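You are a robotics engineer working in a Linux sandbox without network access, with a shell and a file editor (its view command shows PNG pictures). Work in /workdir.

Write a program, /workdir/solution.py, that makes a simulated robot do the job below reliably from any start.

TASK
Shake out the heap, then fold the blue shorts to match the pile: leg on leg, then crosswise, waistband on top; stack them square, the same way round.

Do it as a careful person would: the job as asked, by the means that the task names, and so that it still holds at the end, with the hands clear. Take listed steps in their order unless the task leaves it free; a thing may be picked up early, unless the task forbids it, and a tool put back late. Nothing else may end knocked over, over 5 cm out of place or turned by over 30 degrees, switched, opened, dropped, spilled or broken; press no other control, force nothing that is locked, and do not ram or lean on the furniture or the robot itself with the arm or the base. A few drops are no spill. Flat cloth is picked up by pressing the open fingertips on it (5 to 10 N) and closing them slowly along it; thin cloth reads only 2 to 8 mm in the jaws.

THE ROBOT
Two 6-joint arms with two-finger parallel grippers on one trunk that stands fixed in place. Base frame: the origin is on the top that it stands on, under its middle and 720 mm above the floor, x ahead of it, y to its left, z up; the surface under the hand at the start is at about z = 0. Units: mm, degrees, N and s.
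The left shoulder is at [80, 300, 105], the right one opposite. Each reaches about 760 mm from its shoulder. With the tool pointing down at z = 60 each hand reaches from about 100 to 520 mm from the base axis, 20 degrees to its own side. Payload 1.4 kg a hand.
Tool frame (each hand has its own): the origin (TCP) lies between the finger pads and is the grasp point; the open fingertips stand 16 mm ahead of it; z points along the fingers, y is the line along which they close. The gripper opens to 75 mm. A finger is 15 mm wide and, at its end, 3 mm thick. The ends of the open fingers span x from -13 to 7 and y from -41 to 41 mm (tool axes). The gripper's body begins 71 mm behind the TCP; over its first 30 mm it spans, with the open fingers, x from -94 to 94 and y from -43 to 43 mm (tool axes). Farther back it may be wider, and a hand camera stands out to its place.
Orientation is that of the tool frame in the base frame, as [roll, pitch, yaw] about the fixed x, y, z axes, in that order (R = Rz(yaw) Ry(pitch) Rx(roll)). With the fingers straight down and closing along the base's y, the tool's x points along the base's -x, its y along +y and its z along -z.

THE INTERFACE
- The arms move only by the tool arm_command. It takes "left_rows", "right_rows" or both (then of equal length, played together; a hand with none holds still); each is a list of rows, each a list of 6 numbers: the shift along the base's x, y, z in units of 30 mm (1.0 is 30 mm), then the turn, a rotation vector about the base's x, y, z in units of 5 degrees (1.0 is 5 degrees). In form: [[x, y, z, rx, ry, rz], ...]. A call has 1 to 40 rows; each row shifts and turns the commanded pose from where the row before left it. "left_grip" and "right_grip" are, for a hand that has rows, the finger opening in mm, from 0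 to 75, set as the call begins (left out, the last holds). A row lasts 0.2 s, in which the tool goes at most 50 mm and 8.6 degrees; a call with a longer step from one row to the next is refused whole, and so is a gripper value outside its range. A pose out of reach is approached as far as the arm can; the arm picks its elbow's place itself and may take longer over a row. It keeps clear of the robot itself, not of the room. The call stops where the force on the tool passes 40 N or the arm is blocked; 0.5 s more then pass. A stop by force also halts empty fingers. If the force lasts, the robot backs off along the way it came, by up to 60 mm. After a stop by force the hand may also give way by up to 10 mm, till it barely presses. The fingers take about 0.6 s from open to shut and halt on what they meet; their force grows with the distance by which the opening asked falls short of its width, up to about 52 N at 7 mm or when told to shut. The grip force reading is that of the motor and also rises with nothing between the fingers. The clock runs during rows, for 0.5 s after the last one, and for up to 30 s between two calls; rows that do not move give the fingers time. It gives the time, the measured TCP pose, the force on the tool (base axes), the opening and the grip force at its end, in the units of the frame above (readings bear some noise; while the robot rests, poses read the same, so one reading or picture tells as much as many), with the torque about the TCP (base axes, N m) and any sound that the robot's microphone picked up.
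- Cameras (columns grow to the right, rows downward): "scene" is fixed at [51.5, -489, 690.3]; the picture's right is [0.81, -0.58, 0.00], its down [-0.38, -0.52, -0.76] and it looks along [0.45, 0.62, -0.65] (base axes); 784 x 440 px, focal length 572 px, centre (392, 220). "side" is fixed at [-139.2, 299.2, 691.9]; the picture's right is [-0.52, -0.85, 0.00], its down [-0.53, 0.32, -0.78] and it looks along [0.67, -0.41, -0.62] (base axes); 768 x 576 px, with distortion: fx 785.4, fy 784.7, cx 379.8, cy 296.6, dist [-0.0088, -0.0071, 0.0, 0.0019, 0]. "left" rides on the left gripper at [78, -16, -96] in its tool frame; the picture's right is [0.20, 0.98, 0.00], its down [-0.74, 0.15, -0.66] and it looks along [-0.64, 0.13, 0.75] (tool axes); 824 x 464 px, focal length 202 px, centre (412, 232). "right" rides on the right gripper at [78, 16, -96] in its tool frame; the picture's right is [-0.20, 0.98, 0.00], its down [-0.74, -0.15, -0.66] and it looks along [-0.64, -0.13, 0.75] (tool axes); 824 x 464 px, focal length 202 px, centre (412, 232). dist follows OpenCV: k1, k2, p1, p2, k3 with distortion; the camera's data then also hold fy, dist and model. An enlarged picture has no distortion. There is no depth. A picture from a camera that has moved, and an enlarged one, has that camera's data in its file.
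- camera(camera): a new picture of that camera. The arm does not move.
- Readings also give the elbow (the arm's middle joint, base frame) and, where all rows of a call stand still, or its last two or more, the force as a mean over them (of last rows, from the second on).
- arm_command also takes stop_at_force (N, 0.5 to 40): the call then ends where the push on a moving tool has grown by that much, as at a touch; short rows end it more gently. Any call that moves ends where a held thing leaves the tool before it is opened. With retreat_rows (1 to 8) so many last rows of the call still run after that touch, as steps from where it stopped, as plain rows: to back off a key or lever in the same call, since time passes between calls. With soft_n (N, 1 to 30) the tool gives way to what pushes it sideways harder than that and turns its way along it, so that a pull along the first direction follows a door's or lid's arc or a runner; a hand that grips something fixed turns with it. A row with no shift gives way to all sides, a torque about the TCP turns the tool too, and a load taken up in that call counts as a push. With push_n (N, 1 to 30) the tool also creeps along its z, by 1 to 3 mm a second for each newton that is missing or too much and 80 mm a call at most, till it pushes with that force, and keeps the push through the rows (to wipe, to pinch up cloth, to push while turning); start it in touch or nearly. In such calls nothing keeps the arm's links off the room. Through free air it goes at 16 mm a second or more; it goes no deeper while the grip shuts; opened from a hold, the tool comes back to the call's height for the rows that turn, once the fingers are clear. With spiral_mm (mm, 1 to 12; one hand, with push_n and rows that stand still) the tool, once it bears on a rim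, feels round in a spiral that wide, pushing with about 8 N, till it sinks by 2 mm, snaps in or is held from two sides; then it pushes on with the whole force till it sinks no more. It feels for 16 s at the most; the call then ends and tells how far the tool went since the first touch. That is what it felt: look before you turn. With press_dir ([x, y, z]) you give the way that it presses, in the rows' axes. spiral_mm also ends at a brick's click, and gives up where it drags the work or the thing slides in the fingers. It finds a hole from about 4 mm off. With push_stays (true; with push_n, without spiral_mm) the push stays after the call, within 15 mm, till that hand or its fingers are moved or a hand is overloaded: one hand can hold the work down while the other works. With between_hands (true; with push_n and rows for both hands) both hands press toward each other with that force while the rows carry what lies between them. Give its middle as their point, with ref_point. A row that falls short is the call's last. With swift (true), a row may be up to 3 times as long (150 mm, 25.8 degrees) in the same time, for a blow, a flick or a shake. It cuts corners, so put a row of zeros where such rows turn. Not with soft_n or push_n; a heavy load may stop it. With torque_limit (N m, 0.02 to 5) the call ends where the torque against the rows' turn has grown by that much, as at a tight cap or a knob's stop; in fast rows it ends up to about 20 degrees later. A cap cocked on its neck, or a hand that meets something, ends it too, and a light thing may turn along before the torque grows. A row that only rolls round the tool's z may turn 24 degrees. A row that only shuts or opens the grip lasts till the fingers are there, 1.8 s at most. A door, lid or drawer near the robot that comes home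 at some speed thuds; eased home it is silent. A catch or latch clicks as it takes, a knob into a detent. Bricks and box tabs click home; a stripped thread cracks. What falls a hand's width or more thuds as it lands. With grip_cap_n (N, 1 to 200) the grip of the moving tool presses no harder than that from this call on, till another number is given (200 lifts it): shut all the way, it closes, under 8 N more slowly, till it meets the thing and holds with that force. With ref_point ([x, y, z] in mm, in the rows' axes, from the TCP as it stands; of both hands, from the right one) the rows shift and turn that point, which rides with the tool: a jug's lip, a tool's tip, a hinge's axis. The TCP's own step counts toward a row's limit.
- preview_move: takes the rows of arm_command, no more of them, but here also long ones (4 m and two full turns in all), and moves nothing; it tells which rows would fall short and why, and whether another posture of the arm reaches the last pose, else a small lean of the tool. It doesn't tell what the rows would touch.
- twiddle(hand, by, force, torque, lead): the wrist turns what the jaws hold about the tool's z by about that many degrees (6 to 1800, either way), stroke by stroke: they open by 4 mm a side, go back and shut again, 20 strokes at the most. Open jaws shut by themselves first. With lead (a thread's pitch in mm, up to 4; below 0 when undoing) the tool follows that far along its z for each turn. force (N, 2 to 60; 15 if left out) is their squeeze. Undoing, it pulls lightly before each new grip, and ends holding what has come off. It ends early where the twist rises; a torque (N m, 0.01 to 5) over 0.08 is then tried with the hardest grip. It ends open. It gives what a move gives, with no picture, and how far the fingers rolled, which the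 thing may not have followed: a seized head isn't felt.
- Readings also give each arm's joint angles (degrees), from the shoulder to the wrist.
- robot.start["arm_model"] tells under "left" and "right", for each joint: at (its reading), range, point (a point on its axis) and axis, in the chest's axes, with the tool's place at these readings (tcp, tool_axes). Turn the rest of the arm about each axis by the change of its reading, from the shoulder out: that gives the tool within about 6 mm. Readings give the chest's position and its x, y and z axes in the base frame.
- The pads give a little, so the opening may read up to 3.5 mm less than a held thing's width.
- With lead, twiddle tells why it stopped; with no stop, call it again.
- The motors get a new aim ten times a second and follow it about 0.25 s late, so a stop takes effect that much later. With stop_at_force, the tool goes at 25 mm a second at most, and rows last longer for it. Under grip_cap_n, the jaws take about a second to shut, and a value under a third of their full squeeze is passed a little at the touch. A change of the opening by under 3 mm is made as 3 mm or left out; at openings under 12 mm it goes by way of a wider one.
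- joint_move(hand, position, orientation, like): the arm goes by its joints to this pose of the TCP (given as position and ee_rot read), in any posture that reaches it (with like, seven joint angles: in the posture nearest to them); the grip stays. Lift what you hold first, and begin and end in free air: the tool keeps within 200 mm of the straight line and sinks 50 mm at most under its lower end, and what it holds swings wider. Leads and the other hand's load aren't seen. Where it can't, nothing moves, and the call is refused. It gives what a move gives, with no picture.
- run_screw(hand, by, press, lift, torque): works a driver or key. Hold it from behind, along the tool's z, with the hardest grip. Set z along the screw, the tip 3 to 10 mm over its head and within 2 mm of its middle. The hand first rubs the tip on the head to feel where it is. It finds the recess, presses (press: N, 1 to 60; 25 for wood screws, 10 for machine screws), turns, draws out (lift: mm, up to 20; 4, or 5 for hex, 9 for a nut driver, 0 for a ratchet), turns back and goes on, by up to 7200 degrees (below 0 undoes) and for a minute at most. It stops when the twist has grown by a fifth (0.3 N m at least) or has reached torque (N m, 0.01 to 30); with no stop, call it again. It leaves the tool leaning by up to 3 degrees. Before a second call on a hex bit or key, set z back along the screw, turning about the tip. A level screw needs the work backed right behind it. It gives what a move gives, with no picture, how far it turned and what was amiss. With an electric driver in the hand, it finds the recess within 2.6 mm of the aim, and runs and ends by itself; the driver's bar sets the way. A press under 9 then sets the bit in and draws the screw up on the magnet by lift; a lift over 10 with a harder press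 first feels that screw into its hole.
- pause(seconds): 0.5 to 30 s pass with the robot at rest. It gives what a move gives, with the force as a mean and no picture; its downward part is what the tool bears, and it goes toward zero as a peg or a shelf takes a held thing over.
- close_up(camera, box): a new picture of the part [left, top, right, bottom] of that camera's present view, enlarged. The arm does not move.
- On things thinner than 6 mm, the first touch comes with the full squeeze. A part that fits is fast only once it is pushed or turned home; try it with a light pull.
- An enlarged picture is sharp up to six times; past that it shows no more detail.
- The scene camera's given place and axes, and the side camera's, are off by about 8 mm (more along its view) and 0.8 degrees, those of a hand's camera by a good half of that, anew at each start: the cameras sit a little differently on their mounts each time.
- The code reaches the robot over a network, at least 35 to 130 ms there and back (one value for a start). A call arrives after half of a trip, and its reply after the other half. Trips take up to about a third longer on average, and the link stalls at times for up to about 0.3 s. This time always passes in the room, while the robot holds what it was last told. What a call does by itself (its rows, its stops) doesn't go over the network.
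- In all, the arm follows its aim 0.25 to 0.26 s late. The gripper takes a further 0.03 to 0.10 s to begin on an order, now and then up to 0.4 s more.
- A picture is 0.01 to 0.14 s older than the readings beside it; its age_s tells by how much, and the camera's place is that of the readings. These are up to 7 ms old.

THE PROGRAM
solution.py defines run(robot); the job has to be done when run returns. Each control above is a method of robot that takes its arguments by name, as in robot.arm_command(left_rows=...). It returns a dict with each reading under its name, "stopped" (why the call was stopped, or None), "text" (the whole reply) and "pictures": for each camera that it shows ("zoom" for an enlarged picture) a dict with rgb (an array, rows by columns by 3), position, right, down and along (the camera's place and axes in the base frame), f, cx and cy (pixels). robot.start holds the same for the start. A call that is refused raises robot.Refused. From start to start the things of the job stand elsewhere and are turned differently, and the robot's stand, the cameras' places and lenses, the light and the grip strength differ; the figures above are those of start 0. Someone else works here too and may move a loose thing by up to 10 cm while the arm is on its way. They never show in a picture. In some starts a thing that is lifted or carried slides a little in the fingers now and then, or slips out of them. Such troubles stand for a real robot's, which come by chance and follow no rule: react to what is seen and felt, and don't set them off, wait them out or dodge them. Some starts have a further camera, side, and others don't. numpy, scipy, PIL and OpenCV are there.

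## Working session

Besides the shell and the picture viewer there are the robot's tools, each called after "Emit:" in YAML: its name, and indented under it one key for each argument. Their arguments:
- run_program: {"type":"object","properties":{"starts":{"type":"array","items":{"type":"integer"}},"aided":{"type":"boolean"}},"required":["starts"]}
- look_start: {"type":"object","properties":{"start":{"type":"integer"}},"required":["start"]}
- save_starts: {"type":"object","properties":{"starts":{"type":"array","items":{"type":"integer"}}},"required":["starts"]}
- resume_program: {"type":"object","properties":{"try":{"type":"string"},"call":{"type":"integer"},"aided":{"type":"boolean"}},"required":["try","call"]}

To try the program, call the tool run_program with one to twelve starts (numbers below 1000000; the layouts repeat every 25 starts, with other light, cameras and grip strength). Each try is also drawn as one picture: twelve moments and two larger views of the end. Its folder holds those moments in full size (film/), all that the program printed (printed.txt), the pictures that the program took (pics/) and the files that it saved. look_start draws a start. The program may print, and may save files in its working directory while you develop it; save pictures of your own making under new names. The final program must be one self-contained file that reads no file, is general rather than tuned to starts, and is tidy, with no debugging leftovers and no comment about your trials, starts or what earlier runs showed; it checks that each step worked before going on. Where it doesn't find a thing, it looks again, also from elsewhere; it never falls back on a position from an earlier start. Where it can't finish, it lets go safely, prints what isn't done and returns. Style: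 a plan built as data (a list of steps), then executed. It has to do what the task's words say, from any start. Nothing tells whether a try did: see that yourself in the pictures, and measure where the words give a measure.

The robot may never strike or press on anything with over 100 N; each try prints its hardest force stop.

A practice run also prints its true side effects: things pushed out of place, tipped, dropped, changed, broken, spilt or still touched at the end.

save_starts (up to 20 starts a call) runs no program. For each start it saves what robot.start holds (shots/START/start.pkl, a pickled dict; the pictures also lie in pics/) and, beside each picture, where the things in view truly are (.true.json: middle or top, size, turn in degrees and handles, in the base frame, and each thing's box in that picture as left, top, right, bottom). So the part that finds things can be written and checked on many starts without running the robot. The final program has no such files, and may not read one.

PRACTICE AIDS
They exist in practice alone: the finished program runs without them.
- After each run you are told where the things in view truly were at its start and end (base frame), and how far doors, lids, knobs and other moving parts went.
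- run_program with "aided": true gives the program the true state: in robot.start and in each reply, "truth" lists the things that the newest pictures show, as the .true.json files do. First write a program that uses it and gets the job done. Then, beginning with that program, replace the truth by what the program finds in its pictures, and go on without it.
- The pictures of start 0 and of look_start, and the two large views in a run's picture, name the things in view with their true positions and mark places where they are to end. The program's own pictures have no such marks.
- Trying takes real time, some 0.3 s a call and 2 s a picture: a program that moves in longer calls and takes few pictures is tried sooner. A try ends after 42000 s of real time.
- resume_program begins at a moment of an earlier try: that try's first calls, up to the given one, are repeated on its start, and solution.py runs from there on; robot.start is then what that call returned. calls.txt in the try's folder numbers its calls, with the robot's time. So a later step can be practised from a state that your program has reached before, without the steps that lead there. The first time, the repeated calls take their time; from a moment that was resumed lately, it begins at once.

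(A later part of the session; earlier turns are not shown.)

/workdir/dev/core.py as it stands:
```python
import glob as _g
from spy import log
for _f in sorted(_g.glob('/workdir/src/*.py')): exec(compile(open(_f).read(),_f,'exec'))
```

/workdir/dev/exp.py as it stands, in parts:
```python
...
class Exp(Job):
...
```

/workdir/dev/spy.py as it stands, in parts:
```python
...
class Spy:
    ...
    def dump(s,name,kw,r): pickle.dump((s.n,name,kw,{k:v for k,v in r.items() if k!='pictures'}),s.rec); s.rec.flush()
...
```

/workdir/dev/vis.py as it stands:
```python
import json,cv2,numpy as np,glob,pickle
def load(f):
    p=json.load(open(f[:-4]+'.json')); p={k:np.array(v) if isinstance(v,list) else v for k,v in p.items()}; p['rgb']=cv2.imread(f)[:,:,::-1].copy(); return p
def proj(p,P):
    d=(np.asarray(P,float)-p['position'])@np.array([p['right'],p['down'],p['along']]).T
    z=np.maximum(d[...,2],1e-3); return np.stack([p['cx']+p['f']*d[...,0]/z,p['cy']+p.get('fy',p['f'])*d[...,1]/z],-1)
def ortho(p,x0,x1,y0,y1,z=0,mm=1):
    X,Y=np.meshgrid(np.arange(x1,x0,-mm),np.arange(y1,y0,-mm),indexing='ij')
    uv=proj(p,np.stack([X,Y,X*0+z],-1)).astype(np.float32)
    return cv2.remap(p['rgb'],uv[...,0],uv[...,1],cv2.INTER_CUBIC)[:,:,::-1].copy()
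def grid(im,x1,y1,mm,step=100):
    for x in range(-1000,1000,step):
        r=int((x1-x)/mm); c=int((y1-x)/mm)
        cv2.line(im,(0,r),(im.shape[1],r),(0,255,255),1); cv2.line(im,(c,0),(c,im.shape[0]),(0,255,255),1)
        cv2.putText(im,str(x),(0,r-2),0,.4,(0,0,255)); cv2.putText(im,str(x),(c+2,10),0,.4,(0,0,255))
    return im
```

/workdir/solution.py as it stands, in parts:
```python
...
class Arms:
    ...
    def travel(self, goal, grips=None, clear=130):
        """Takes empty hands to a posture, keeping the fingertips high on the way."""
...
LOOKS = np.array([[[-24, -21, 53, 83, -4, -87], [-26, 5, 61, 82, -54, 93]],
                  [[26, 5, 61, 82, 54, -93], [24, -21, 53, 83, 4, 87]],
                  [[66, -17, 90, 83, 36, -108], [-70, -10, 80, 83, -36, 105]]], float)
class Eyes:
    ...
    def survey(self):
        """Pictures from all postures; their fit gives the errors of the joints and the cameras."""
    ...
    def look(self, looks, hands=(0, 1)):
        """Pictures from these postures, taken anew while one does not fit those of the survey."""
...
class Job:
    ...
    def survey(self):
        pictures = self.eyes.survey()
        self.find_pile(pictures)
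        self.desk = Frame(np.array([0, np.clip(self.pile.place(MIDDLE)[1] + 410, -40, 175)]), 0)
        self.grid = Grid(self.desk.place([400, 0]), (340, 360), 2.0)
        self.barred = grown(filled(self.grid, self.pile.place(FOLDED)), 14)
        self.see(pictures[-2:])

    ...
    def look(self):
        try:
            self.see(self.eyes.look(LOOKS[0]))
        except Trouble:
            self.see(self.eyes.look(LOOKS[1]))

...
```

```bash
cd /workdir; sed -n 1000,1521p solution.py
```

```text
        arms = self.arms
        cost, q, aims, kept = self.stance(pinches, view.z - 3)
        if cost > 150:
            raise Trouble("the cloth is out of reach")
        arms.travel(self.planner.solve(q, {**kept, **drawn_back(aims, 55)}),
                    {h: float(p.opening) for h, p in pinches.items()})
        if not kept:
            self.check_place(view, pinches)
        arms.carry([{**kept, **drawn_back(aims, 25)}], 25, keep_bias=True)
        arms.settle(aims, 2, 2)
        offs = [arms.tips()[h] - aim.point for h, aim in drawn_back(aims, 25).items()]
        if (np.abs(offs) > [20, 20, 40]).any():
            raise Trouble("a hand did not get to the cloth")
        thin, hovering = aims, arms.bias
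        for force in (7, 4, 4):
            arms.press(thin, force)
            self.shut({h: pinches[h] for h in thin if pinches[h].least}, aims)
            thin = {h: aims[h] for h in thin if arms.width(h) < pinches[h].least}
            if not thin:
                break
            arms.wait(1, {h: float(pinches[h].opening) for h in thin})
        self.held.update({h: arms.tips()[h, :2] for h in aims})
        self.misses = [min(n + (h in thin), 2) if thin else 0 for h, n in enumerate(self.misses)]
        if thin:
            arms.bias = hovering
            self.release()
            raise Trouble("the jaws did not catch all of the cloth")
        lifted = {h: replace(aims[h], point=at(self.held[h], view.z + lift))
                  for h in aims if pinches[h].least}
        self.twist = {h: arms.aim(h).yaw - heading(np.subtract(*arms.tips())) for h in (0, 1)}
        self.lifts += lift > 30
        self.carry([{**kept, **lifted}], 30)

    def check_place(self, view, pinches):
        """Sees from close by that the cloth has not moved, unless a second look has shown that."""
        before = self.doubted is not None and filled(view.grid, self.doubted)
        self.doubted = None
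        if (view.cloth ^ before).sum() > 0.07 * view.cloth.sum():
            if any(bared(self.eyes.take(h), view, p.point) > 1200 for h, p in pinches.items()):
                self.doubted = view.outline
                raise Trouble("the cloth no longer lies where it was seen")

    def shut(self, pinches, aims):
        """Shuts the jaws slowly along the cloth, then squeezes it.

        Only under a cap do the jaws follow up as thick cloth gives, so the cap is lifted last.
        """
        arms, grips = self.arms, dict.fromkeys(pinches, 0)
        goal = {h: replace(aims[h], point=aims[h].point + at(p.drift, 0))
                for h, p in pinches.items() if np.any(p.drift)}
        arms.play(arms.route([goal], 5) if goal else [arms.q], grips, grip_cap_n=25)
        for cap in (45, 200):
            arms.wait(1, grips, grip_cap_n=cap)

    def check(self):
        for h in self.held:
            if not 0.8 < self.arms.width(h) < 40:
                raise Trouble(f"the {HANDS[h]} hand holds no cloth")

    def carry(self, stops, step=40):
        self.arms.carry(stops, step)
        self.check()

    def span(self):
        return norm(np.subtract(*self.arms.tips()))

    def both(self, middle, span, angle=90.0, lean=(0, 0)):
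        """Aims for both hands, the left one lying at that heading from the right one."""
        half = at(along(angle) * span / 2, 0)
        return {h: Aim(middle + side * half, self.twist[h] + angle, lean=lean)
                for h, side in enumerate((1, -1))}

    def shake(self, aims, times, stroke):
        top = self.arms.q
        low = self.planner.solve(top, moved(aims, stroke), rounds=15)
        self.arms.play([low, low, top, top] * times, swift=True)
        self.check()

    def release(self, opening=45, strokes=None):
        """Opens the jaws and lifts them, after a stroke that smooths out what they gathered."""
        aims, self.held = {h: self.arms.aim(h) for h in self.held}, {}
        if aims:
            self.last = np.mean([aim.point[:2] for aim in aims.values()], 0)
            self.arms.wait(1, dict.fromkeys(aims, opening))
            for h, stroke in enumerate(strokes or []):
                aims[h].point = aims[h].point + stroke
            self.arms.carry([aims, moved(aims, 65 * UP)], keep_bias=True)

    def lower(self):
        """Brings what is held straight down, and lets go of it."""
        aims = {h: self.arms.aim(h) for h in self.held}
        if aims:
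            self.arms.carry([{h: replace(aim, point=at(aim.point, min(aim.point[2], 70)))
                              for h, aim in aims.items()}], 30)
        self.release()

    def pat(self, point, z):
        """Presses lightly on cloth at that height, with the hand that gets there best."""
        ways = [self.stance({h: Pinch(point, heading(point - BASES[h, :2]), 40)}, z)
                for h in (0, 1)]
        cost, q, aims, _ = min(ways, key=lambda way: way[0])
        if cost > 150:
            raise Trouble("the cloth is out of reach")
        self.arms.travel(self.planner.solve(q, moved(aims, 70 * UP)), dict.fromkeys(aims, 40), 170)
        self.arms.press(aims, 4)
        self.arms.carry([moved(aims, 80 * UP)], keep_bias=True)


# ---------------------------------------------------------------------------- the job

FOLD = 255.0        # from the waistband's edge to the crosswise fold
PILE_SEEN = np.array([-2, -6, 273, 286])  # the pile's edges as they show at the stack's height
SHORT = WAIST - 62  # with less between the hands than this, an end of the waistband is loose
# Ways, as (x, z), to lay hanging shorts down: stretched out, or with a pleat to keep the hems near.
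STRETCHED = [(330, 190), (250, 70), (190, 14)]
PLEATED = [(360, 335), (275, 320), (285, 280), (380, 195), (255, 105), (180, 62), (178, 14)]


class Job:
    """The steps of the job. Each ends with a look at the shorts, to see that it worked."""

    def __init__(self, robot):
        self.arms = Arms(robot)
        self.eyes = Eyes(robot, self.arms)
        self.hands = Hands(self.arms, self.eyes)
        self.pile = self.pile_view = None  # the frame of the pile's top shorts, and a view of them
        self.desk = self.grid = None       # the frame and the cells of the place beside the pile
        self.barred = self.view = None     # the cells that the pile covers; the shorts as last seen
        self.waist_near = False            # whether they lie with their waistband toward the robot
        self.taut = WAIST                  # their span between the hands when they last hung
        self.loose = 0                     # the hand beyond which some waistband then hung
        self.inboard = False               # whether it was meant to, so as to fall open
        self.caught = False                # whether a leg lies over that end of it
        self.join = 0.0                    # how far to the left their legs should meet
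        self.leg = 165.0                   # how wide each leg has to lie
        self.fold = None                   # where their fold was held, in the pile's frame

    def find_pile(self, pictures):
        grid = Grid((250, -100), (500, 700), 3.0)
        shorts = self.view is not None and grown(filled(grid, self.view.outline), 5)
        view = View(grid, pictures, 40, shorts)
        pile, overlap = fit(view, FOLDED)
        if overlap < 0.8:
            raise Trouble("the pile is not in view")
        self.pile, self.pile_view = pile, view
        self.arms.planner.bumps[2:] = [(pile.place(MIDDLE), 180, 45)]

    def survey(self):
        pictures = self.eyes.survey()
        self.find_pile(pictures)
        self.desk = Frame(np.array([0, np.clip(self.pile.place(MIDDLE)[1] + 410, -40, 175)]), 0)
        self.grid = Grid(self.desk.place([400, 0]), (340, 360), 2.0)
        self.barred = grown(filled(self.grid, self.pile.place(FOLDED)), 14)
        self.see(pictures[-2:])

    def see(self, pictures):
        line = View(self.grid, pictures, barred=self.barred).outline
        box = np.array([at(point, z) for point in line[::5] for z in (0, 40)])
        self.view = View(self.grid, [self.eyes.enlarged(p, box) for p in pictures],
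                         barred=self.barred)

    def look(self):
        try:
            self.see(self.eyes.look(LOOKS[0]))
        except Trouble:
            self.see(self.eyes.look(LOOKS[1]))

    def hang(self, span, shakes):
        """Holds the shorts up, draws them taut and shakes them; gives the span that it took."""
        hands, y = self.hands, self.desk.origin[1]
        hands.carry([hands.both([330, self.arms.tips()[:, 1].mean(), 300],
                                (hands.span() + span) / 2), hands.both([400, y, 560], span)], 60)
        while hands.span() > span - 25 and span < 560:
            span += 40
            hands.carry([hands.both([400, y, 560], span)])
        hands.shake(hands.both([400, y, 560], span), shakes, (50, 0, -90))
        self.taut = hands.span()
        return span

    def lay(self, way, aslant=0):
        """Lays the hanging shorts along a way, moving to the right by twice aslant as they land."""
        y = self.desk.origin[1]
        self.hands.carry([
            self.hands.both([x, y + aslant * np.interp(z, (14, 190, 470), (-1, 1, 0)), z],
                            self.taut + 12) for x, z in [(620, 470), (480, 380), *way]], 45)

    def lay_end_out(self):
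        """Lays the shorts down so that the waistband's loose end trails out to the side."""
        side = 1 - 2 * self.loose
        self.lay(STRETCHED, 45 * side)
        self.hands.carry([moved({self.loose: self.arms.aim(self.loose)}, [0, -60 * side, 0])])
        self.hands.release()
        self.waist_near = True
        self.look()

    def lay_down(self):
        """Lays down what a hand still holds, with the held place toward the robot."""
        hands, tips = self.hands, self.arms.tips()
        hands.held = {h: place for h, place in hands.held.items() if self.arms.width(h) > 0.8}
        if any(tips[h, 2] > 90 for h in hands.held):
            self.waist_near = False
            y = self.desk.origin[1] + sum(120 * (2 * h - 1) for h in hands.held)
            span = hands.span() if len(hands.held) == 2 else 300
            hands.twist = {0: -130, 1: -50}
            top = hands.both([380, y, 620], span)
            hands.carry([hands.both(at(tips.mean(0), max(300, tips[0, 2])), span), top], 50)
            hands.shake(top, 2, (50, 0, -90))
            way = [(600, 500), (480, 400), *PLEATED[:4], (230, 50), (195, 14)]
            hands.carry([hands.both([x, y, z], span) for x, z in way], 45)
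        hands.release()

    def let_go(self, troubles):
        """Frees the hands, as gently as it can; tells whether it could."""
        for way in (self.lay_down, self.hands.lower, self.hands.release, self.hands.release):
            try:
                way()
                return True
            except troubles as trouble:
                print(f"Could not put the shorts down: {trouble}.")
        return False

    def withdraw(self, troubles):
        try:
            self.arms.travel(LOOKS[0])
        except troubles as trouble:
            print(f"Could not take the hands away: {trouble}.")

    def look_again(self):
        if self.view is not None and not np.allclose(self.arms.q, LOOKS[0]):
            self.look()

    def make_room(self):
        """Draws a heap that lies against the left arm's foot away from it."""
        corner, (pleat, _) = heap_holds(self.view)
        if norm(pleat - BASES[0, :2]) < 150:
            self.hands.pinch(self.view, {1: from_outside(*corner, 18, 50)}, lift=12)
            self.hands.carry([moved({1: self.arms.aim(1)}, [70, -100, 0])], 30)
            self.hands.release()
            self.look()

    def shake_out(self):
        hands = self.hands
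        corner, (pleat, forth) = heap_holds(self.view)
        hands.pinch(self.view, {0: from_outside(pleat, forth, 12, 38)}, lift=9)
        aside = self.arms.aim(0).point + at(40 * along(heading(forth) - 50), 0)
        hands.carry([{0: replace(self.arms.aim(0), point=aside, lean=(0, -0.4))}], 30)
        hands.pinch(self.view, {1: from_outside(*corner, 18, 50)})
        # The pleat is held double: turned like this, its loose end points away from the shorts.
        hands.twist = {0: -135, 1: np.clip(wrap(self.arms.aim(1).yaw), -60, 60) - 90}
        self.hang(290, 3)
        self.loose = 0
        self.lay_end_out()

    def toss(self):
        """Takes the shorts up by a corner, best one at the waistband, and lays them down afresh."""
        hands, seams = self.hands, self.view.outline[waistband(self.view)]

        def rank(tip):
            return norm(seams - tip).min() if len(seams) > 15 else -norm(tip - hands.last)

        for tip, outward in sorted(self.view.corners(), key=lambda corner: rank(corner[0])):
            h = int(self.desk.local(tip)[1] < 0)
            pinches = {h: from_outside(tip, outward, 18, 50)}
            if hands.stance(pinches, 0)[0] < 60:
                hands.pinch(self.view, pinches)
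                above = at(self.desk.place([380, 150 - 300 * h]), 200)
                hands.carry([{h: replace(self.arms.aim(h), point=above)}])
                self.lay_down()
                self.look()
                return

    def beside_loose_end(self, tips):
        """Where to hold the waistband so that a covered or bunched end falls open, if it is so."""
        end, other = tips[self.loose], tips[1 - self.loose]
        width, way = norm(end - other), unit(end - other)
        seams = self.view.outline[waistband(self.view)]
        if self.caught:
            return end - 130 * way
        if len(seams) > 30 and norm(seams - end).min() > 60:
            return seams[norm(seams - other - 150 * way).argmin()]
        if width < self.taut + 5:
            return end - way * min(110, WAIST - width, width - 130)
        return None

    def spread(self):
        hands, beside = self.hands, None
        if self.waist_near:
            tips = waist_corners(self.view, self.desk)
            if self.caught or self.taut < SHORT and not self.inboard:
                beside = self.beside_loose_end(tips)
            if beside is not None:
                tips[self.loose] = beside
            ends = [(tip, -90) for tip in tips]
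        else:
            ends = waistband_ends(self.view, hands.last)
        hands.pinch(self.view, {
            h: Pinch(Frame(tip, way).place([8 - 16 * h, 10 + 6 * hands.misses[h]]), way, 40,
                     least=1.9) for h, (tip, way) in enumerate(ends)})
        self.inboard, self.caught = beside is not None, False
        span = self.hang(hands.span() + 70, 3)
        if self.taut < SHORT:
            if not self.inboard:
                self.loose = int(self.arms.width(1) > self.arms.width(0))
            self.lay_end_out()
            raise Trouble("the hands held only a part of the waistband")
        self.lay(STRETCHED)
        self.hang(span, 2)
        self.lay(PLEATED)
        hands.release()
        self.waist_near, self.join = self.taut < WAIST + 15, 0.0
        self.look()
        if not self.waist_near:
            raise Trouble("the hands did not hold the waistband")
        lengths = leg_lengths(self.view, self.desk)
        if min(lengths) < max(262, max(lengths) - 90):
            self.loose, self.caught = int(np.argmin(lengths)), True
            raise Trouble("a leg lies over the waistband")
        if min(leg_widths(self.view, self.desk, self.join)) < self.leg:
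            self.leg -= 15  # a leg that keeps its turn here can still fall open in the next fold
            raise Trouble("a leg lies doubled over")

    def pair_legs(self):
        """Lays the legs' inner corners so close together that one pinch takes both."""
        for most in (25, 27, 32, 40):
            left, right = self.desk.place(inner_hem_corners(self.view, self.desk, self.join))
            if abs(left - right)[0] < 20 and norm(left - right) < most:
                return
            self.join = self.desk.local(right)[1]
            self.hands.pinch(self.view, {0: Pinch(left + [-16, 22], -75, 40)}, lift=20)
            self.hands.carry([moved({0: self.arms.aim(0)}, at(right - left + [0, 9], -8))])
            self.arms.settle([0], 4, 1)
            self.hands.release(30)
            self.look()
        raise Trouble("the legs do not stay side by side")

    def fold_lengthwise(self):
        hands = self.hands
        middle = waist_middle(self.view, *waist_corners(self.view, self.desk))
        left, right = self.desk.place(inner_hem_corners(self.view, self.desk, self.join))
        hands.pinch(self.view, {
            0: Pinch(middle + [52, 0], 0, 60, 120, least=3.5),
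            1: Pinch((left + right) / 2 - [24, 0], heading(left - right + [0, 60]) - 90, 75, 70,
                     least=2.85)})
        self.waist_near = False
        tips, y, span = self.arms.tips(), self.desk.origin[1] + 25, 400
        top = hands.both([390, y, 390], span)
        hands.carry([hands.both([370, tips[:, 1].mean(), 200], hands.span() + 50,
                                heading(tips[0] - tips[1]) % 360 - 25),
                     hands.both([380, y, 330], span - 35, 120), top], 50)
        hands.shake(top, 2, (30, 0, -60))
        if self.arms.width(0) < 3.2:
            hands.held.pop(1)
            self.arms.wait(1, {1: 45})
            raise Trouble("a layer of the waistband slid out of the jaws")
        span = min(span, hands.span() + 12)
        # The table is known to reach as far out as the line of the pile's far side.
        depth = (FOLDED[1, 0] - self.pile.local(self.desk.origin)[0]) / along(self.pile.angle)[0]
        lane = Frame(self.desk.place([np.clip(depth - 235, 215, 250), -25]), 12)
        hands.carry([hands.both(at(lane.place([x, 0]), z), span, 102, (0.8, 0.1))
                     for x, z in [(390, 300), (390, 150), (90, 100), (0, 14)]], 45)
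        hands.release(25, [(-35, -7, 8)] * 2)
        self.look()
        if fit(self.view, HALVED, [-78])[1] < 0.855:
            raise Trouble("the legs do not lie on each other")

    def check_pile(self):
        if bared(self.eyes.take(1), self.pile_view, self.pile.place(MIDDLE)) > 400:
            self.find_pile(self.eyes.look(LOOKS[2]) + self.eyes.look(LOOKS[1]))

    def fold_onto_pile(self):
        hands, pile = self.hands, self.pile
        shorts = fit(self.view, HALVED, [-78])[0]
        line = shorts.local(self.view.outline)
        waist = np.median(line[(line[:, 0] < 100) & (abs(line[:, 1] - 90) < 60), 0])
        shorts.origin = shorts.place([waist, 0])
        cloth = shorts.local(self.view.points)
        # A ridge that an earlier pinch has left goes half to each side of the fold.
        fold = FOLD - np.clip((HALVED[:, 0].max() - cloth[:, 0].max()) / 2, 0, 25)
        across = cloth[abs(cloth[:, 0] - fold) < 10, 1]
        inner, outer = across.min(), across.max()
        # A slant in the fold swings the hems outward, the more so the narrower the shorts lie.
        slant = np.clip(10 + 0.2 * (FOLDED[2, 1] + 2 - outer + inner), 6, 16)
        ends = shorts.place([[fold + slant, outer - 32 - 16 * hands.misses[0]],
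                             [fold - slant, inner + 38]])
        # The fingers on the waistband's side stand still, so that its layers stay together.
        hands.pinch(self.view, {
            h: Pinch(ends[h], shorts.angle + 80, 75, roll, drift=-40 * along(shorts.angle - 10),
                     least=least, either_way=False)
            for h, (roll, least) in enumerate([(-106, 4.5 - 0.5 * hands.misses[0]), (-144, 3.5)])})
        grips = shorts.local(np.array([hands.held[0], hands.held[1]]))
        length, span = grips[:, 0].mean() - 7, norm(grips[0] - grips[1]) - 5
        side, angle = 125 + grips[:, 1].mean() - (inner + outer) / 2, 87.8
        taut = span + 48  # slack between the hands would let the hems curl inward

        def over_pile(ahead, z, span=taut, lean=1.8):
            aims = hands.both(at(pile.place([ahead, side]), z), span, pile.angle + angle)
            aims[0].lean = lean * along(pile.angle + 28)
            return aims

        first = next(s for s in range(2, 200, 5)
                     if norm(pile.place([s - 15, grips[1, 1]]) - BASES[1, :2]) > 132)
        between = self.desk.place([300, -240])
        hands.carry([hands.both(at(ends.mean(0), 110), taut, shorts.angle + angle),
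                     hands.both(at(ends.mean(0), 340), taut, shorts.angle + angle + 10),
                     hands.both(at(between, length + 123), taut, pile.angle + 70),
                     over_pile(first + 10, length + 103)], 45)
        way = [(first, length + 58), (first + 5, length - 2), (first + 75, length - 32),
               (length - 30, 105, taut, 0.3), (length, 66, span, 0)]
        hands.carry([over_pile(*stop) for stop in way], 30)
        self.arms.settle((0, 1), 3, 2)
        self.fold = pile.local(self.arms.tips())
        hands.release(30, [at(reach * along(pile.angle), 22) for reach in (0, 20)])
        self.view = None

    def see_stack(self):
        """A view of the stack; and how far its near, right, far and left edge have moved."""
        grid = Grid(self.pile.place(MIDDLE), 230, 2.0, self.pile.angle)
        view = View(grid, self.eyes.look(LOOKS[1]) + self.eyes.look(LOOKS[2], [1]), 50)
        cloth = self.pile.local(view.points)
        return view, np.r_[cloth.min(0), cloth.max(0)] - PILE_SEEN

    def straighten_waist(self):
        """Lifts the waistband back over the pile's if its end hangs over that."""
        hands, pile, view = self.hands, self.pile, self.see_stack()[0]
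        cloth = pile.local(view.points)
        over = PILE_SEEN[1] - cloth[cloth[:, 0] < 110, 1].min()
        if over > 18:
            spot = pile.place([36, 90 - over])
            hands.pinch(view, {1: Pinch(spot, pile.angle, 36, least=3.0)}, 28)
            goal = pile.place(pile.local(hands.held[1]) + [-0.4 * over, over + 6])
            hands.carry([{1: replace(self.arms.aim(1), point=at(goal, z))} for z in (78, 56)], 15)
            self.arms.settle([1], 2, 2)
            hands.release(36)
            hands.pat(goal, 50)

    def straighten_legs(self):
        """Holds the waistband down and tugs the legs' side till it just covers the pile's."""
        hands, pile, spot = self.hands, self.pile, np.array([115, 245])
        waist, reach = pile.place([30, 90]), unit(pile.place(spot) - BASES[0, :2])
        for _ in range(2):
            view, off = self.see_stack()
            lack = 16 - off[3]
            if not 10.5 < lack < 45:
                return
            hands.pinch(view, {0: Pinch(pile.place(spot), heading(reach), 36, lean=0.5 * reach),
                               1: Pinch(waist, heading(waist - BASES[1, :2]), 30, least=0)}, 18)
            spot = pile.local(hands.held[0]) + [0, 18]
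            pulled = replace(self.arms.aim(0), point=at(pile.place(spot), 60), lean=0.5 * reach)
            hands.carry([{0: pulled}], 15)
            self.arms.settle([0], 2, 2)
            hands.release(30)

    def smooth(self):
        """Pats down what is left standing up: the waistband's end, and both ends of the fold."""
        for place in ([22, self.fold[0, 1] - 65], *(self.fold + [8, 0])):
            self.hands.pat(self.pile.place(place), 50)

    def check_stack(self):
        off = self.see_stack()[1]
        if abs(off).max() > 25:
            raise Trouble(f"an edge of the shorts lies {abs(off).max():.0f} mm from the pile's")


# ---------------------------------------------------------------------------- the plan

@dataclass
class Step:
    name: str
    action: object
    back: int = 0   # how far to go back if it fails
    tries: int = 4
    spare: int = 1  # how many failures that leave the cloth lying may be made good on the spot
    remedy: object = None  # what to do first once it has failed thrice without taking the cloth up


PLAN = [
    Step("find the pile and the heap", Job.survey, tries=3),
    Step("make room round the heap", Job.make_room, back=-1),
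    Step("shake out the heap", Job.shake_out, back=-1),
    Step("spread the shorts by their waistband", Job.spread, tries=10, remedy=Job.toss),
    Step("lay the legs side by side", Job.pair_legs, back=1, tries=3),
    Step("fold leg on leg", Job.fold_lengthwise, back=2, spare=0),
    Step("see where the pile is", Job.check_pile, tries=2),
    Step("fold crosswise onto the pile", Job.fold_onto_pile, back=4, tries=3),
    Step("lay the waistband on the pile's", Job.straighten_waist, back=-1),
    Step("lay the legs' side on the pile's", Job.straighten_legs, back=-1),
    Step("smooth the shorts", Job.smooth, back=-1),
    Step("have the stack square", Job.check_stack, tries=1),
]
TIME_LIMIT = 1000  # s


def run(robot):
    # An outline that lacks the part that is sought in it gives a ValueError or an IndexError.
    carry_out(Job(robot), PLAN, (Trouble, robot.Refused, ValueError, IndexError))


def carry_out(job, plan, troubles):
    index, failed, stuck, failures = 0, False, 0, [0] * len(plan)
    while index < len(plan):
        step, lifts = plan[index], job.hands.lifts
        try:
            if failed:
                job.look_again()
            if stuck >= 3 and step.remedy:
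                step.remedy(job)
            step.action(job)
            index, failed, stuck = index + 1, False, 0
        except troubles as trouble:
            print(f"Could not {step.name}: {trouble}.")
            failed, failures[index] = True, failures[index] + 1
            spent = failures[index] >= step.tries or job.arms.reading["time_s"] > TIME_LIMIT
            free = job.let_go(troubles)
            if spent or not free:
                if free:
                    job.withdraw(troubles)
                print("Not done: " + "; ".join(step.name for step in plan[index:]) + ".")
                return
            stuck = 0 if job.hands.lifts > lifts else stuck + 1
            if not stuck or failures[index] > step.spare:
                index -= step.back
    print("The shorts lie folded on the pile.")
```

Emit:
look_start:
  start: 13

```text
time_s: 0.0
left_position: [397.5, 293.2, 115.5]
left_ee_rot: [-179.2, -0.5, -179.5]
left_wrist_force: [-0.6, 0.2, -0.7]
left_moment: [0.01, -0.02, 0.02]
left_grip_width: 75.1
left_gripper_force: 0.0
left_joint angles: [0.6, 25.0, 0.0, 76.2, 79.3, 89.2, 1.1]
left_elbow: [192.0, 298.9, 344.0]
right_position: [397.5, -293.3, 121.6]
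right_ee_rot: [179.1, -1.2, 179.7]
right_wrist_force: [-0.2, 0.2, 0.3]
right_moment: [0.01, 0.0, 0.03]
right_grip_width: 75.1
right_gripper_force: 0.1
right_joint angles: [0.6, 25.8, 0.0, 73.8, 81.6, 89.1, 0.9]
right_elbow: [195.0, -299.1, 342.9]
chest position: [0.1, -0.1, 105.0]
chest axes: [[1.0, 0.0, 0.0], [0.0, 1.0, 0.0], [0.0, 0.0, 1.0]]
pictures: runs/052_start13/pics/000_scene.png, runs/052_start13/pics/000_right.png, runs/052_start13/pics/000_left.png, runs/052_start13/pics/000_side.png
```

Emit:
look_start:
  start: 22

```text
time_s: 0.0
left_position: [398.4, 294.2, 112.4]
left_ee_rot: [-179.3, -0.4, -179.5]
left_wrist_force: [1.3, 0.2, -0.1]
left_moment: [0.02, -0.01, 0.02]
left_grip_width: 75.0
left_gripper_force: 0.1
left_joint angles: [0.5, 25.1, 0.0, 76.7, 78.6, 89.3, 1.0]
left_elbow: [192.0, 298.9, 344.1]
right_position: [398.3, -293.4, 121.3]
right_ee_rot: [179.2, -1.0, 179.4]
right_wrist_force: [0.1, 0.5, 0.3]
right_moment: [0.03, 0.01, 0.03]
right_grip_width: 75.0
right_gripper_force: 0.0
right_joint angles: [0.6, 25.8, 0.0, 73.8, 81.4, 89.2, 1.1]
right_elbow: [195.1, -299.0, 343.0]
chest position: [-0.1, -0.0, 105.0]
chest axes: [[1.0, 0.0, 0.0], [0.0, 1.0, 0.0], [0.0, 0.0, 1.0]]
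pictures: runs/053_start22/pics/000_scene.png, runs/053_start22/pics/000_right.png, runs/053_start22/pics/000_left.png, runs/053_start22/pics/000_side.png
```

```bash
cd /workdir; ls runs | awk -F_ '{print $1}' | sort | uniq -c | tr '\n' ';'; echo; ls runs | awk -F'start' '{ if ($2 % 25 == 13 || $2 % 25 == 22) print }'; ls shots | tr '\n' ' '; ls dev; cat V.txt | head -50
```

```text
      1 003;      3 004;      2 005;     12 006;      1 007;      1 008;      3 009;     12 010;     12 011;     12 012;     12 013;     12 014;     12 015;      1 016;      1 017;      1 018;     12 019;     12 020;      1 021;      1 022;      1 023;     12 024;      1 025;      1 026;     12 027;      2 028;      3 029;     12 030;      1 031;      1 032;      2 033;     12 034;     12 035;     12 036;     12 037;      4 038;     12 039;     12 040;      2 041;     12 042;     12 043;     12 044;      1 046;     12 047;     12 048;      1 052;      1 053;
004_start13
004_start22
029_start22
029_start47
029_start72
033_start263
033_start272
034_start288
035_start313
035_start338
036_start363
036_start388
037_start338
052_start13
053_start22
0 1 10 11 12 13 14 15 16 17 18 19 2 20 21 22 23 24 25 26 27 28 29 3 30 31 32 33 34 35 36 37 38 39 4 428 448 449 450 451 452 453 454 455 456 457 458 459 460 5 6 7 8 9 __pycache__
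ba.py
ba2.py
build.py
cal1.py
cal2.py
calcmp.py
core.py
cv.py
data.py
dr.py
ed.py
ends.py
es.py
exp.py
fin.py
geo.py
gr.py
hem.py
hov.py
ipinch.py
joff.py
jp.py
kin.py
last.py
lg.sh
looksearch.py
m.py
m2.py
mi.py
mk.sh
mock.py
mock2.py
mw.py
pv.py
res.sh
rg.py
rig.py
sag.py
sheet.py
smoke.py
spy.py
st.py
sum.sh
survey.py
survey2.py
t.py
t2.py
t_pin.py
t_waist.py
tg.py
tops.py
um.py
uz.py
views.pkl
vis.py
vs.py
wb.py
we.py
wrapper.py
zs.py
dict(pull=50,inset=31,lean=2,way=30)
```

View /workdir/runs/052_start13/pics/000_scene.png

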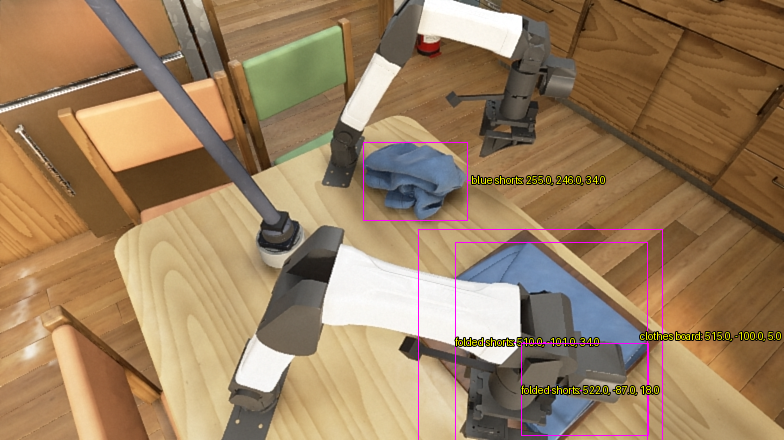

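View /workdir/runs/053_start22/pics/000_scene.png

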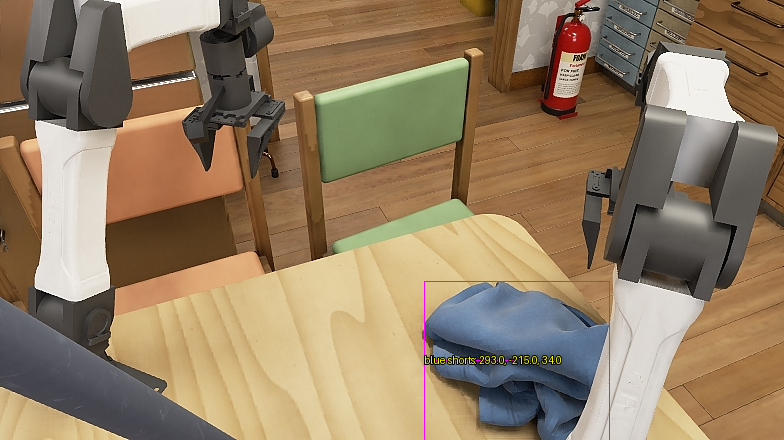

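```bash
cd /workdir; python3 - <<'E'
import json
for s in range(25):
    t=json.load(open(f'shots/{s}/pics/000_scene.true.json'))
    if s==0: print(json.dumps(t)[:1500])
E
for r in 029_start22 029_start47 029_start72 033_start263 033_start272 034_start288 035_start313 035_start338 036_start363 036_start388 037_start338; do echo "== $r"; grep -E "Could not|Not done|lie folded" runs/$r/printed.txt | head -12; done
```

```text
{"time_s": 0.0, "things": [{"name": "blue shorts", "centre": [412.0, 127.0, 34.0], "corners": [[357.0, 265.0, 3.0], [337.0, 35.0, 1.0], [488.0, 36.0, 34.0], [478.0, 266.0, 2.0]], "top_z": 115.0, "own_corners": [[454.0, 108.0, 1.0], [472.0, 237.0, 1.0], [370.0, 257.0, 5.0], [314.0, 117.0, 2.0]], "lies_open": 0.18, "neck": [407.0, 205.0, 1.0], "box": [289, 197, 410, 303]}, {"name": "folded shorts", "centre": [438.0, -299.0, 34.0], "size": [317.0, 278.0, 16.0], "yaw": 93.0, "tilt": 0, "foot_top_z": [26.0, 42.0], "box": [473, 325, 717, 440]}, {"name": "folded shorts", "centre": [457.0, -297.0, 18.0], "size": [317.0, 278.0, 16.0], "yaw": 91.0, "tilt": 0, "foot_top_z": [7.0, 28.0]}, {"name": "clothes board", "centre": [443.0, -302.0, 5.0], "size": [330.0, 350.0, 10.0], "yaw": 92.0, "tilt": 0, "foot_top_z": [0.0, 10.0], "box": [416, 293, 734, 440]}]}
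== 029_start22
== 029_start47
== 029_start72
== 033_start263
== 033_start272
== 034_start288
Could not shake out the heap: the cloth is out of reach.
Could not shake out the heap: the cloth is out of reach.
Could not spread the shorts by their waistband: a hand did not get to the cloth.
Could not spread the shorts by their waistband: the cloth is out of reach.
Could not spread the shorts by their waistband: the cloth is out of reach.
Could not spread the shorts by their waistband: the cloth is out of reach.
Not done: spread the shorts by their waistband; lay the legs side by side; fold leg on leg; see where the pile is; fold crosswise onto the pile; have the stack square.
== 035_start313
Could not shake out the heap: the jaws did not catch all of the cloth.
Could not shake out the heap: the jaws did not catch all of the cloth.
Could not spread the shorts by their waistband: the cloth is out of reach.
Could not spread the shorts by their waistband: the cloth is out of reach.
Could not spread the shorts by their waistband: the cloth is out of reach.
Could not spread the shorts by their waistband: the cloth is out of reach.
Not done: spread the shorts by their waistband; lay the legs side by side; fold leg on leg; see where the pile is; fold crosswise onto the pile; have the stack square.
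== 035_start338
Could not spread the shorts by their waistband: the hands did not hold the waistband.
Could not spread the shorts by their waistband: the waistband does not show.
Could not spread the shorts by their waistband: the waistband does not show.
Could not spread the shorts by their waistband: the waistband does not show.
Not done: spread the shorts by their waistband; lay the legs side by side; fold leg on leg; see where the pile is; fold crosswise onto the pile; have the stack square.
== 036_start363
Could not spread the shorts by their waistband: the cloth is out of reach.
Could not spread the shorts by their waistband: the cloth is out of reach.
Could not spread the shorts by their waistband: the cloth is out of reach.
Could not spread the shorts by their waistband: the cloth is out of reach.
Not done: spread the shorts by their waistband; lay the legs side by side; fold leg on leg; see where the pile is; fold crosswise onto the pile; draw the legs out to the pile's edge; smooth the shorts; have the stack square.
== 036_start388
Could not spread the shorts by their waistband: the cloth is out of reach.
Could not spread the shorts by their waistband: the cloth is out of reach.
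Could not spread the shorts by their waistband: the cloth is out of reach.
Could not spread the shorts by their waistband: the cloth is out of reach.
Not done: spread the shorts by their waistband; lay the legs side by side; fold leg on leg; see where the pile is; fold crosswise onto the pile; draw the legs out to the pile's edge; smooth the shorts; have the stack square.
== 037_start338
Could not spread the shorts by their waistband: the hands held only a part of the waistband.
Could not spread the shorts by their waistband: the hands held only a part of the waistband.
Could not spread the shorts by their waistband: the hands held only a part of the waistband.
Could not spread the shorts by their waistband: the hands held only a part of the waistband.
Could not spread the shorts by their waistband: the hands held only a part of the waistband.
Could not spread the shorts by their waistband: the hands held only a part of the waistband.
Not done: spread the shorts by their waistband; lay the legs side by side; fold leg on leg; see where the pile is; fold crosswise onto the pile; lay the legs' side on the pile's; smooth the shorts; have the stack square.
```

```bash
cd /workdir; python3 - <<'E'
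import json,glob
for s in range(25):
    d={}
    for f in glob.glob(f'shots/{s}/pics/*.true.json'):
        for t in json.load(open(f))['things']:
            k=t['name']+('' if t['name']!='folded shorts' else str(int(t['centre'][2]>25)))
            d[k]=t
    h=d.get('blue shorts'); p=d.get('folded shorts1'); b=d.get('clothes board')
    print(s, 'heap',h and h['centre'][:2], 'pile',p and (p['centre'][:2],p['yaw']), 'board', b and (b['centre'][:2],b['yaw']), [k for k in d if k not in('blue shorts','folded shorts0','folded shorts1','clothes board')])
E
cat dev/tops.py | head -60; cat dev/wrapper.py; cat dev/mk.sh; ls runs/029_start22 runs/029_start22/pics | head -40
```

```text
0 heap [412.0, 127.0] pile ([438.0, -299.0], 93.0) board ([443.0, -302.0], 92.0) []
1 heap [326.0, 227.0] pile ([329.0, -240.0], 92.0) board ([333.0, -244.0], 91.0) ['clay pot']
2 heap [334.0, 230.0] pile ([357.0, -284.0], 90.0) board ([361.0, -287.0], 89.0) ['clay pot']
3 heap [431.0, 189.0] pile ([391.0, -302.0], 87.0) board ([395.0, -306.0], 85.0) ['clay pot']
4 heap [409.0, 94.0] pile ([433.0, -359.0], 89.0) board ([437.0, -363.0], 88.0) []
5 heap [441.0, 187.0] pile ([404.0, -276.0], 93.0) board ([408.0, -280.0], 92.0) ['clay pot']
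6 heap [399.0, 113.0] pile ([441.0, -354.0], 97.0) board ([446.0, -358.0], 96.0) []
7 heap [342.0, 94.0] pile ([338.0, -361.0], 94.0) board ([342.0, -365.0], 92.0) []
8 heap [417.0, 89.0] pile ([443.0, -360.0], 95.0) board ([448.0, -363.0], 94.0) []
9 heap [402.0, 141.0] pile ([449.0, -299.0], 91.0) board ([453.0, -303.0], 90.0) []
10 heap [437.0, 148.0] pile ([450.0, -295.0], 93.0) board ([454.0, -298.0], 92.0) []
11 heap [462.0, 167.0] pile ([388.0, -271.0], 94.0) board ([393.0, -274.0], 93.0) ['clay pot']
12 heap [421.0, 96.0] pile ([447.0, -342.0], 94.0) board ([451.0, -345.0], 92.0) []
13 heap [255.0, 246.0] pile ([510.0, -101.0], 138.0) board ([515.0, -100.0], 137.0) ['table gas stove']
14 heap [396.0, 134.0] pile ([346.0, -314.0], 92.0) board ([350.0, -318.0], 90.0) []
15 heap [388.0, 185.0] pile ([334.0, -343.0], 92.0) board ([339.0, -347.0], 90.0) []
16 heap [384.0, 216.0] pile ([394.0, -256.0], 95.0) board ([399.0, -259.0], 93.0) ['clay pot']
17 heap [395.0, 225.0] pile ([387.0, -245.0], 88.0) board ([391.0, -248.0], 87.0) ['clay pot']
18 heap [425.0, 208.0] pile ([349.0, -272.0], 94.0) board ([353.0, -276.0], 93.0) ['clay pot']
19 heap [337.0, 128.0] pile ([338.0, -340.0], 87.0) board ([341.0, -344.0], 86.0) []
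20 heap [472.0, 200.0] pile ([394.0, -249.0], 89.0) board ([398.0, -253.0], 88.0) ['clay pot']
21 heap [369.0, 210.0] pile ([300.0, -274.0], 91.0) board ([304.0, -278.0], 90.0) []
22 heap [293.0, -215.0] pile None board None []
23 heap [423.0, 211.0] pile ([439.0, -284.0], 90.0) board ([443.0, -288.0], 89.0) ['clay pot']
24 heap [443.0, 165.0] pile ([383.0, -287.0], 90.0) board ([387.0, -291.0], 89.0) ['clay pot']
# top-down views of every zoom picture of a camera: tops.py RUN cam cols width starts...
import sys,pickle; sys.path.insert(0,'/workdir/dev')
from vis import *; from sheet import sheet
def calls(d):
    """n -> (n, name, kw, reply, picture file)"""
    f=open(d+'/calls.pkl','rb'); o={}; pics=iter(sorted((p for p in glob.glob(d+'/pics/*.png') if '/000_' not in p),key=lambda p:int(p.split('/')[-1].split('_')[0])))
    while True:
        try: c=pickle.load(f); o[c[0]]=c+((next(pics,None) if c[1] in('camera','close_up') else None),)
        except EOFError: return o
def files(run,*specs): return [calls(f'/workdir/runs/{run}_start{s.split(":")[0]}')[int(n)][4] for s in specs for n in s.split(':')[1].split(',')]
if __name__=='__main__':
    run,cam,cols,w=sys.argv[1:5]; rows=[]
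    if cam=='raw': sheet([f[9:] for f in files(run,*sys.argv[5:])],int(cols),int(w)); sys.exit()
    for s in sys.argv[5:]:
        d=f'runs/{run}_start{s}'; C=calls(d); ims=[]
        for n,name,kw,r,f in C.values():
            if name=='close_up' and kw['camera']==cam and n>19:
                p=load(f); im=ortho(p,50,750,-220,480,0,1.4)
                t=[t for t in r.get('truth',[]) if t['name']=='blue shorts']
                if t and t[0]['top_z']>400: continue
                for i,c in enumerate(t[0]['own_corners']+[t[0]['neck']] if t else []): cv2.putText(im,'0123n'[i],(int((480-c[1])/1.4)-5,int((750-c[0])/1.4)+5),0,.6,(0,0,255),2)
                cv2.putText(im,f"{s} #{n} {t[0]['lies_open'] if t else ''}",(5,22),0,.7,(0,255,255),2); ims.append(im)
        rows+=(ims+[im*0]*9)[:int(cols)]
    sheet(rows,int(cols),int(w))
import sys; sys.path.insert(0,'/workdir/dev')
from exp import *
def run(robot):
    carry_out(Exp(robot),PLAN,(Trouble,robot.Refused))
for s in "$@"; do python3 dev/mock2.py $s; echo == $s; grep -v "camera\|shift\|pressed\|shut" /tmp/mock/log.txt | awk '/TROUBLE/{print;next} /^pinch/{if($2>6)print;next} {for(i=1;i<=NF;i++) if($i=="fault" && ($(i+1)>100 || $(i+3)>28)) print}' | sed 's/F\[0 0 0\]//g' | cut -c1-240; done
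runs/029_start22:
calls.pkl
calls.txt
film.png
log.txt
printed.txt
solution.pyls: cannot access 'runs/029_start22/pics': No such file or directory
```

```bash
cd /workdir; ls runs/037_start338 runs/033_start272 runs/029_start47 runs/004_start22 runs/004_start13; ls runs/037_start338/pics | head -30; cat dev/vis.py | head -60; cat dev/exp.py; df -h . | tail -1
```

```text
runs/004_start13:
calls.txt
film.png
log.pkl
printed.txt
solution.py

runs/004_start22:
calls.txt
film.png
log.pkl
printed.txt
solution.py

runs/029_start47:
calls.pkl
calls.txt
film.png
log.txt
printed.txt
solution.py

runs/033_start272:
calls.pkl
calls.txt
errs.pkl
film.png
log.txt
printed.txt
solution.py

runs/037_start338:
calls.pkl
calls.txt
errs.pkl
film
film.png
log.txt
pics
printed.txt
solution.py
v00_heap.jpg
v00_heap.pkl
v01_first.jpg
v01_first.pkl
v02_first.jpg
v02_first.pkl
v03_first.jpg
v03_first.pkl
v04_first.jpg
v04_first.pkl
v05_first.jpg
v05_first.pkl
v06_first.jpg
v06_first.pkl
000_left.json
000_left.png
000_right.json
000_right.png
000_scene.json
000_scene.png
000_side.json
000_side.png
003_left.json
003_left.png
004_right.json
004_right.png
008_left.json
008_left.png
009_right.json
009_right.png
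012_left.json
012_left.png
013_right.json
013_right.png
014_zoom.json
014_zoom.png
016_zoom.json
016_zoom.png
018_right.json
018_right.png
035_left.json
035_left.png
036_right.json
036_right.png
import json,cv2,numpy as np,glob,pickle
def load(f):
    p=json.load(open(f[:-4]+'.json')); p={k:np.array(v) if isinstance(v,list) else v for k,v in p.items()}; p['rgb']=cv2.imread(f)[:,:,::-1].copy(); return p
def proj(p,P):
    d=(np.asarray(P,float)-p['position'])@np.array([p['right'],p['down'],p['along']]).T
    z=np.maximum(d[...,2],1e-3); return np.stack([p['cx']+p['f']*d[...,0]/z,p['cy']+p.get('fy',p['f'])*d[...,1]/z],-1)
def ortho(p,x0,x1,y0,y1,z=0,mm=1):
    X,Y=np.meshgrid(np.arange(x1,x0,-mm),np.arange(y1,y0,-mm),indexing='ij')
    uv=proj(p,np.stack([X,Y,X*0+z],-1)).astype(np.float32)
    return cv2.remap(p['rgb'],uv[...,0],uv[...,1],cv2.INTER_CUBIC)[:,:,::-1].copy()
def grid(im,x1,y1,mm,step=100):
    for x in range(-1000,1000,step):
        r=int((x1-x)/mm); c=int((y1-x)/mm)
        cv2.line(im,(0,r),(im.shape[1],r),(0,255,255),1); cv2.line(im,(c,0),(c,im.shape[0]),(0,255,255),1)
        cv2.putText(im,str(x),(0,r-2),0,.4,(0,0,255)); cv2.putText(im,str(x),(c+2,10),0,.4,(0,0,255))
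    return im
from core import *
from spy import *
def show(g,rgb): return np.ascontiguousarray(rgb[::-1,::-1,::-1])
def px(g,p): return (2*g.half-g.cells(p))[...,::-1].round().astype(np.int32)
class Exp(Job):
    def __init__(s,robot): s.r=Spy(robot); s.k=0; super().__init__(s.r)
    def draw(s,name,pts=(),polys=(),v=None):
        v=v or s.view; g=v.grid; A=[p.sample(g.raised(v.z)) for p in v.pictures]; w=np.array([ok*(1+(p.sort(g.raised(v.z))!=0))/(300+norm(g.points-p.place[:2])) for p,(c,ok) in zip(v.pictures,A)])
        im=show(g,np.choose(w.argmax(0)[...,None],[c for c,ok in A])*(w.max(0)>0)[...,None])
        for P in polys: cv2.polylines(im,[px(g,np.array(P))],True,(0,255,255),1)
        for p in pts: cv2.circle(im,tuple(int(c) for c in px(g,p)),2,(0,0,255),-1)
        if 'blue shorts' in s.r.truth:
            for i,p in enumerate(s.oc()): cv2.putText(im,'0123n'[i],tuple(int(c) for c in px(g,p)+[-3,4]),0,.35,(255,255,255),1)
        cv2.putText(im,f'{start_no()} {name} #{s.r.n}',(3,16),0,.55,(0,255,255),2); cv2.imwrite(f'v{s.k:02d}_{name}.jpg',im); s.k+=1
        pickle.dump((s.r.n,g.middle,g.half*g.cell,v.z,[(p.place,p.axes) for p in v.pictures]),open(f'v{s.k-1:02d}_{name}.pkl','wb'))
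    def peek(s): s.r.camera(camera='scene')
    def oc(s): t=s.r.truth['blue shorts']; return np.array(t['own_corners']+[t['neck']])
    def note(s,pics):
        g=Grid(s.pile.place([136,145]),(204,216),1.2,s.pile.angle); v=View(g,[s.eyes.enlarged(pics[-1],g.raised(50)[::20,::20].reshape(-1,3))],48)
        if 'folded shorts' not in s.r.truth: return s.draw('end',v=v)
        t=s.r.truth['folded shorts']; F=Frame(np.array(t['centre'][:2]),t['yaw']-90); F=Frame(F.place(-MIDDLE),F.angle); s.draw('end',[],[F.place(MIDDLE+np.array([[1,1],[1,-1],[-1,-1],[-1,1]])*[139,158.5])],v)
        log('end',np.c_[F.local(s.oc()),s.oc()[:,2]].round().astype(int).tolist(),'quad',F.local(np.array(s.r.truth['blue shorts']['corners'])).round().astype(int).tolist(),s.r.truth['blue shorts']['top_z'],'pile',F.local(s.pile.place(MIDDLE)).round()-MIDDLE,round(s.pile.angle-F.angle),t['centre'][:2])
    def resume(s,run,start):
        from data import Run
        R=Run(run,start); R.survey(); e=s.eyes; e.errors=R.errors(); e.marks=R.marks; s.arms.planner.body=Body(R.q(0),e.errors[:,:6]); s.arms.q=LOOKS[0].copy(); s.arms.sent=LOOKS[0].copy()
        e.survey=lambda:[m.picture for m in R.marks]; see=s.see; s.see=lambda p:0; s.survey(); s.see=see
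        P=[e.take(h) for h in(0,1)]; true_up([Landmarks(p) for p in P],e.marks); s.see(P)
/dev/vda        252G  6.1G   76G   8% /
```

```bash
cd /workdir; cat dev/core.py dev/spy.py dev/build.py; cat > dev/wrap_survey.py <<'E'
import sys; sys.path.insert(0,'/workdir/dev')
from exp import *
def run(robot):
    job=Exp(robot)
    pics=job.eyes.survey()
    extra=np.array([[[-60,-17,70,83,0,0],[-110,-10,80,83,-20,60]],[[110,-10,80,83,20,-60],[-60,-17,70,83,0,0]]],float)
    for L in extra:
        pics+=job.eyes.look(L)
    pickle.dump([(p.rgb,p.place,p.axes,p.focus,p.centre,p.clear) for p in pics],open('pics.pkl','wb'))
    job.arms.travel(LOOKS[0])
E
cp dev/wrap_survey.py solution.py
```

```text
import glob as _g
from spy import log
for _f in sorted(_g.glob('/workdir/src/*.py')): exec(compile(open(_f).read(),_f,'exec'))
import time,pickle,os,numpy as np,builtins
np.set_printoptions(suppress=True,precision=1,linewidth=200)
def log(*a):
    with open('log.txt','a') as f: builtins.print(*a,file=f)
def start_no():
    try: return int(os.getcwd().split('start')[-1].split('_')[0])
    except ValueError: return int(os.environ.get('START',0))
class Spy:
    """logs every call; keeps the newest truth"""
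    def __init__(s,robot):
        s.r=robot; s.start=robot.start; s.Refused=robot.Refused; s.n=0; s.t0=time.time(); s.truth={}; s.keep(robot.start); s.c0=time.process_time(); s.rec=open('calls.pkl','wb'); s.dump('start',{},robot.start)
    def dump(s,name,kw,r): pickle.dump((s.n,name,kw,{k:v for k,v in r.items() if k!='pictures'}),s.rec); s.rec.flush()
    def keep(s,r):
        for t in r.get('truth') or []:
            if not(t['name']=='folded shorts' and t['centre'][2]<25): s.truth[t['name']]=t
    def __getattr__(s,name):
        def call(**kw):
            cpu=time.process_time()-s.c0
            r=getattr(s.r,name)(**kw); s.n+=1; s.keep(r); s.dump(name,kw,r)
            head=f"#{s.n} t={r.get('time_s')} real={time.time()-s.t0:.0f} cpu={cpu:.2f}"
            if name in('camera','close_up'):
                log(head,name,*kw.values(),*[(np.array(t['own_corners']+[t['neck']]).astype(int).tolist(),t['lies_open'],t['top_z']) for t in r.get('truth') or [] if t['name']=='blue shorts' and 'neck' in t])
            else:
                extra=[l for l in r['text'].split('\n') if l and not l.startswith(('time_s','left_','right_','chest','left joints','right joints'))]
                log(head,len(kw.get('left_rows',[])),{k:v for k,v in kw.items() if 'rows' not in k} or '',*[f"{h[0].upper()}{np.array(r[h+'_position']).round()} F{np.array(r[h+'_wrist_force']).round()} w{r[h+'_grip_width']}/{r[h+'_gripper_force']:.0f}" for h in('left','right')],'n%s'%np.int32(s.truth.get('blue shorts',{}).get('neck',[])),'STOP '+str(r['stopped']) if r['stopped'] else '',*extra)
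            s.c0=time.process_time()
            return r
        return call
import glob,re,sys
src=''.join(open(f).read().rstrip('\n')+'\n\n\n' for f in sorted(glob.glob('/workdir/src/*.py')))
out=[l for l in src.rstrip('\n').split('\n') if not(re.match(r'\s*log\(',l) or l.rstrip().endswith('# log'))]
for i,l in enumerate(out):
    if len(l)>100: print('long',i+1,len(l),l.strip()[:50])
s='\n'.join(out)+'\n'; compile(s,'solution.py','exec'); open(sys.argv[1] if len(sys.argv)>1 else '/workdir/solution.py','w').write(s); print(len(out),'lines')
```

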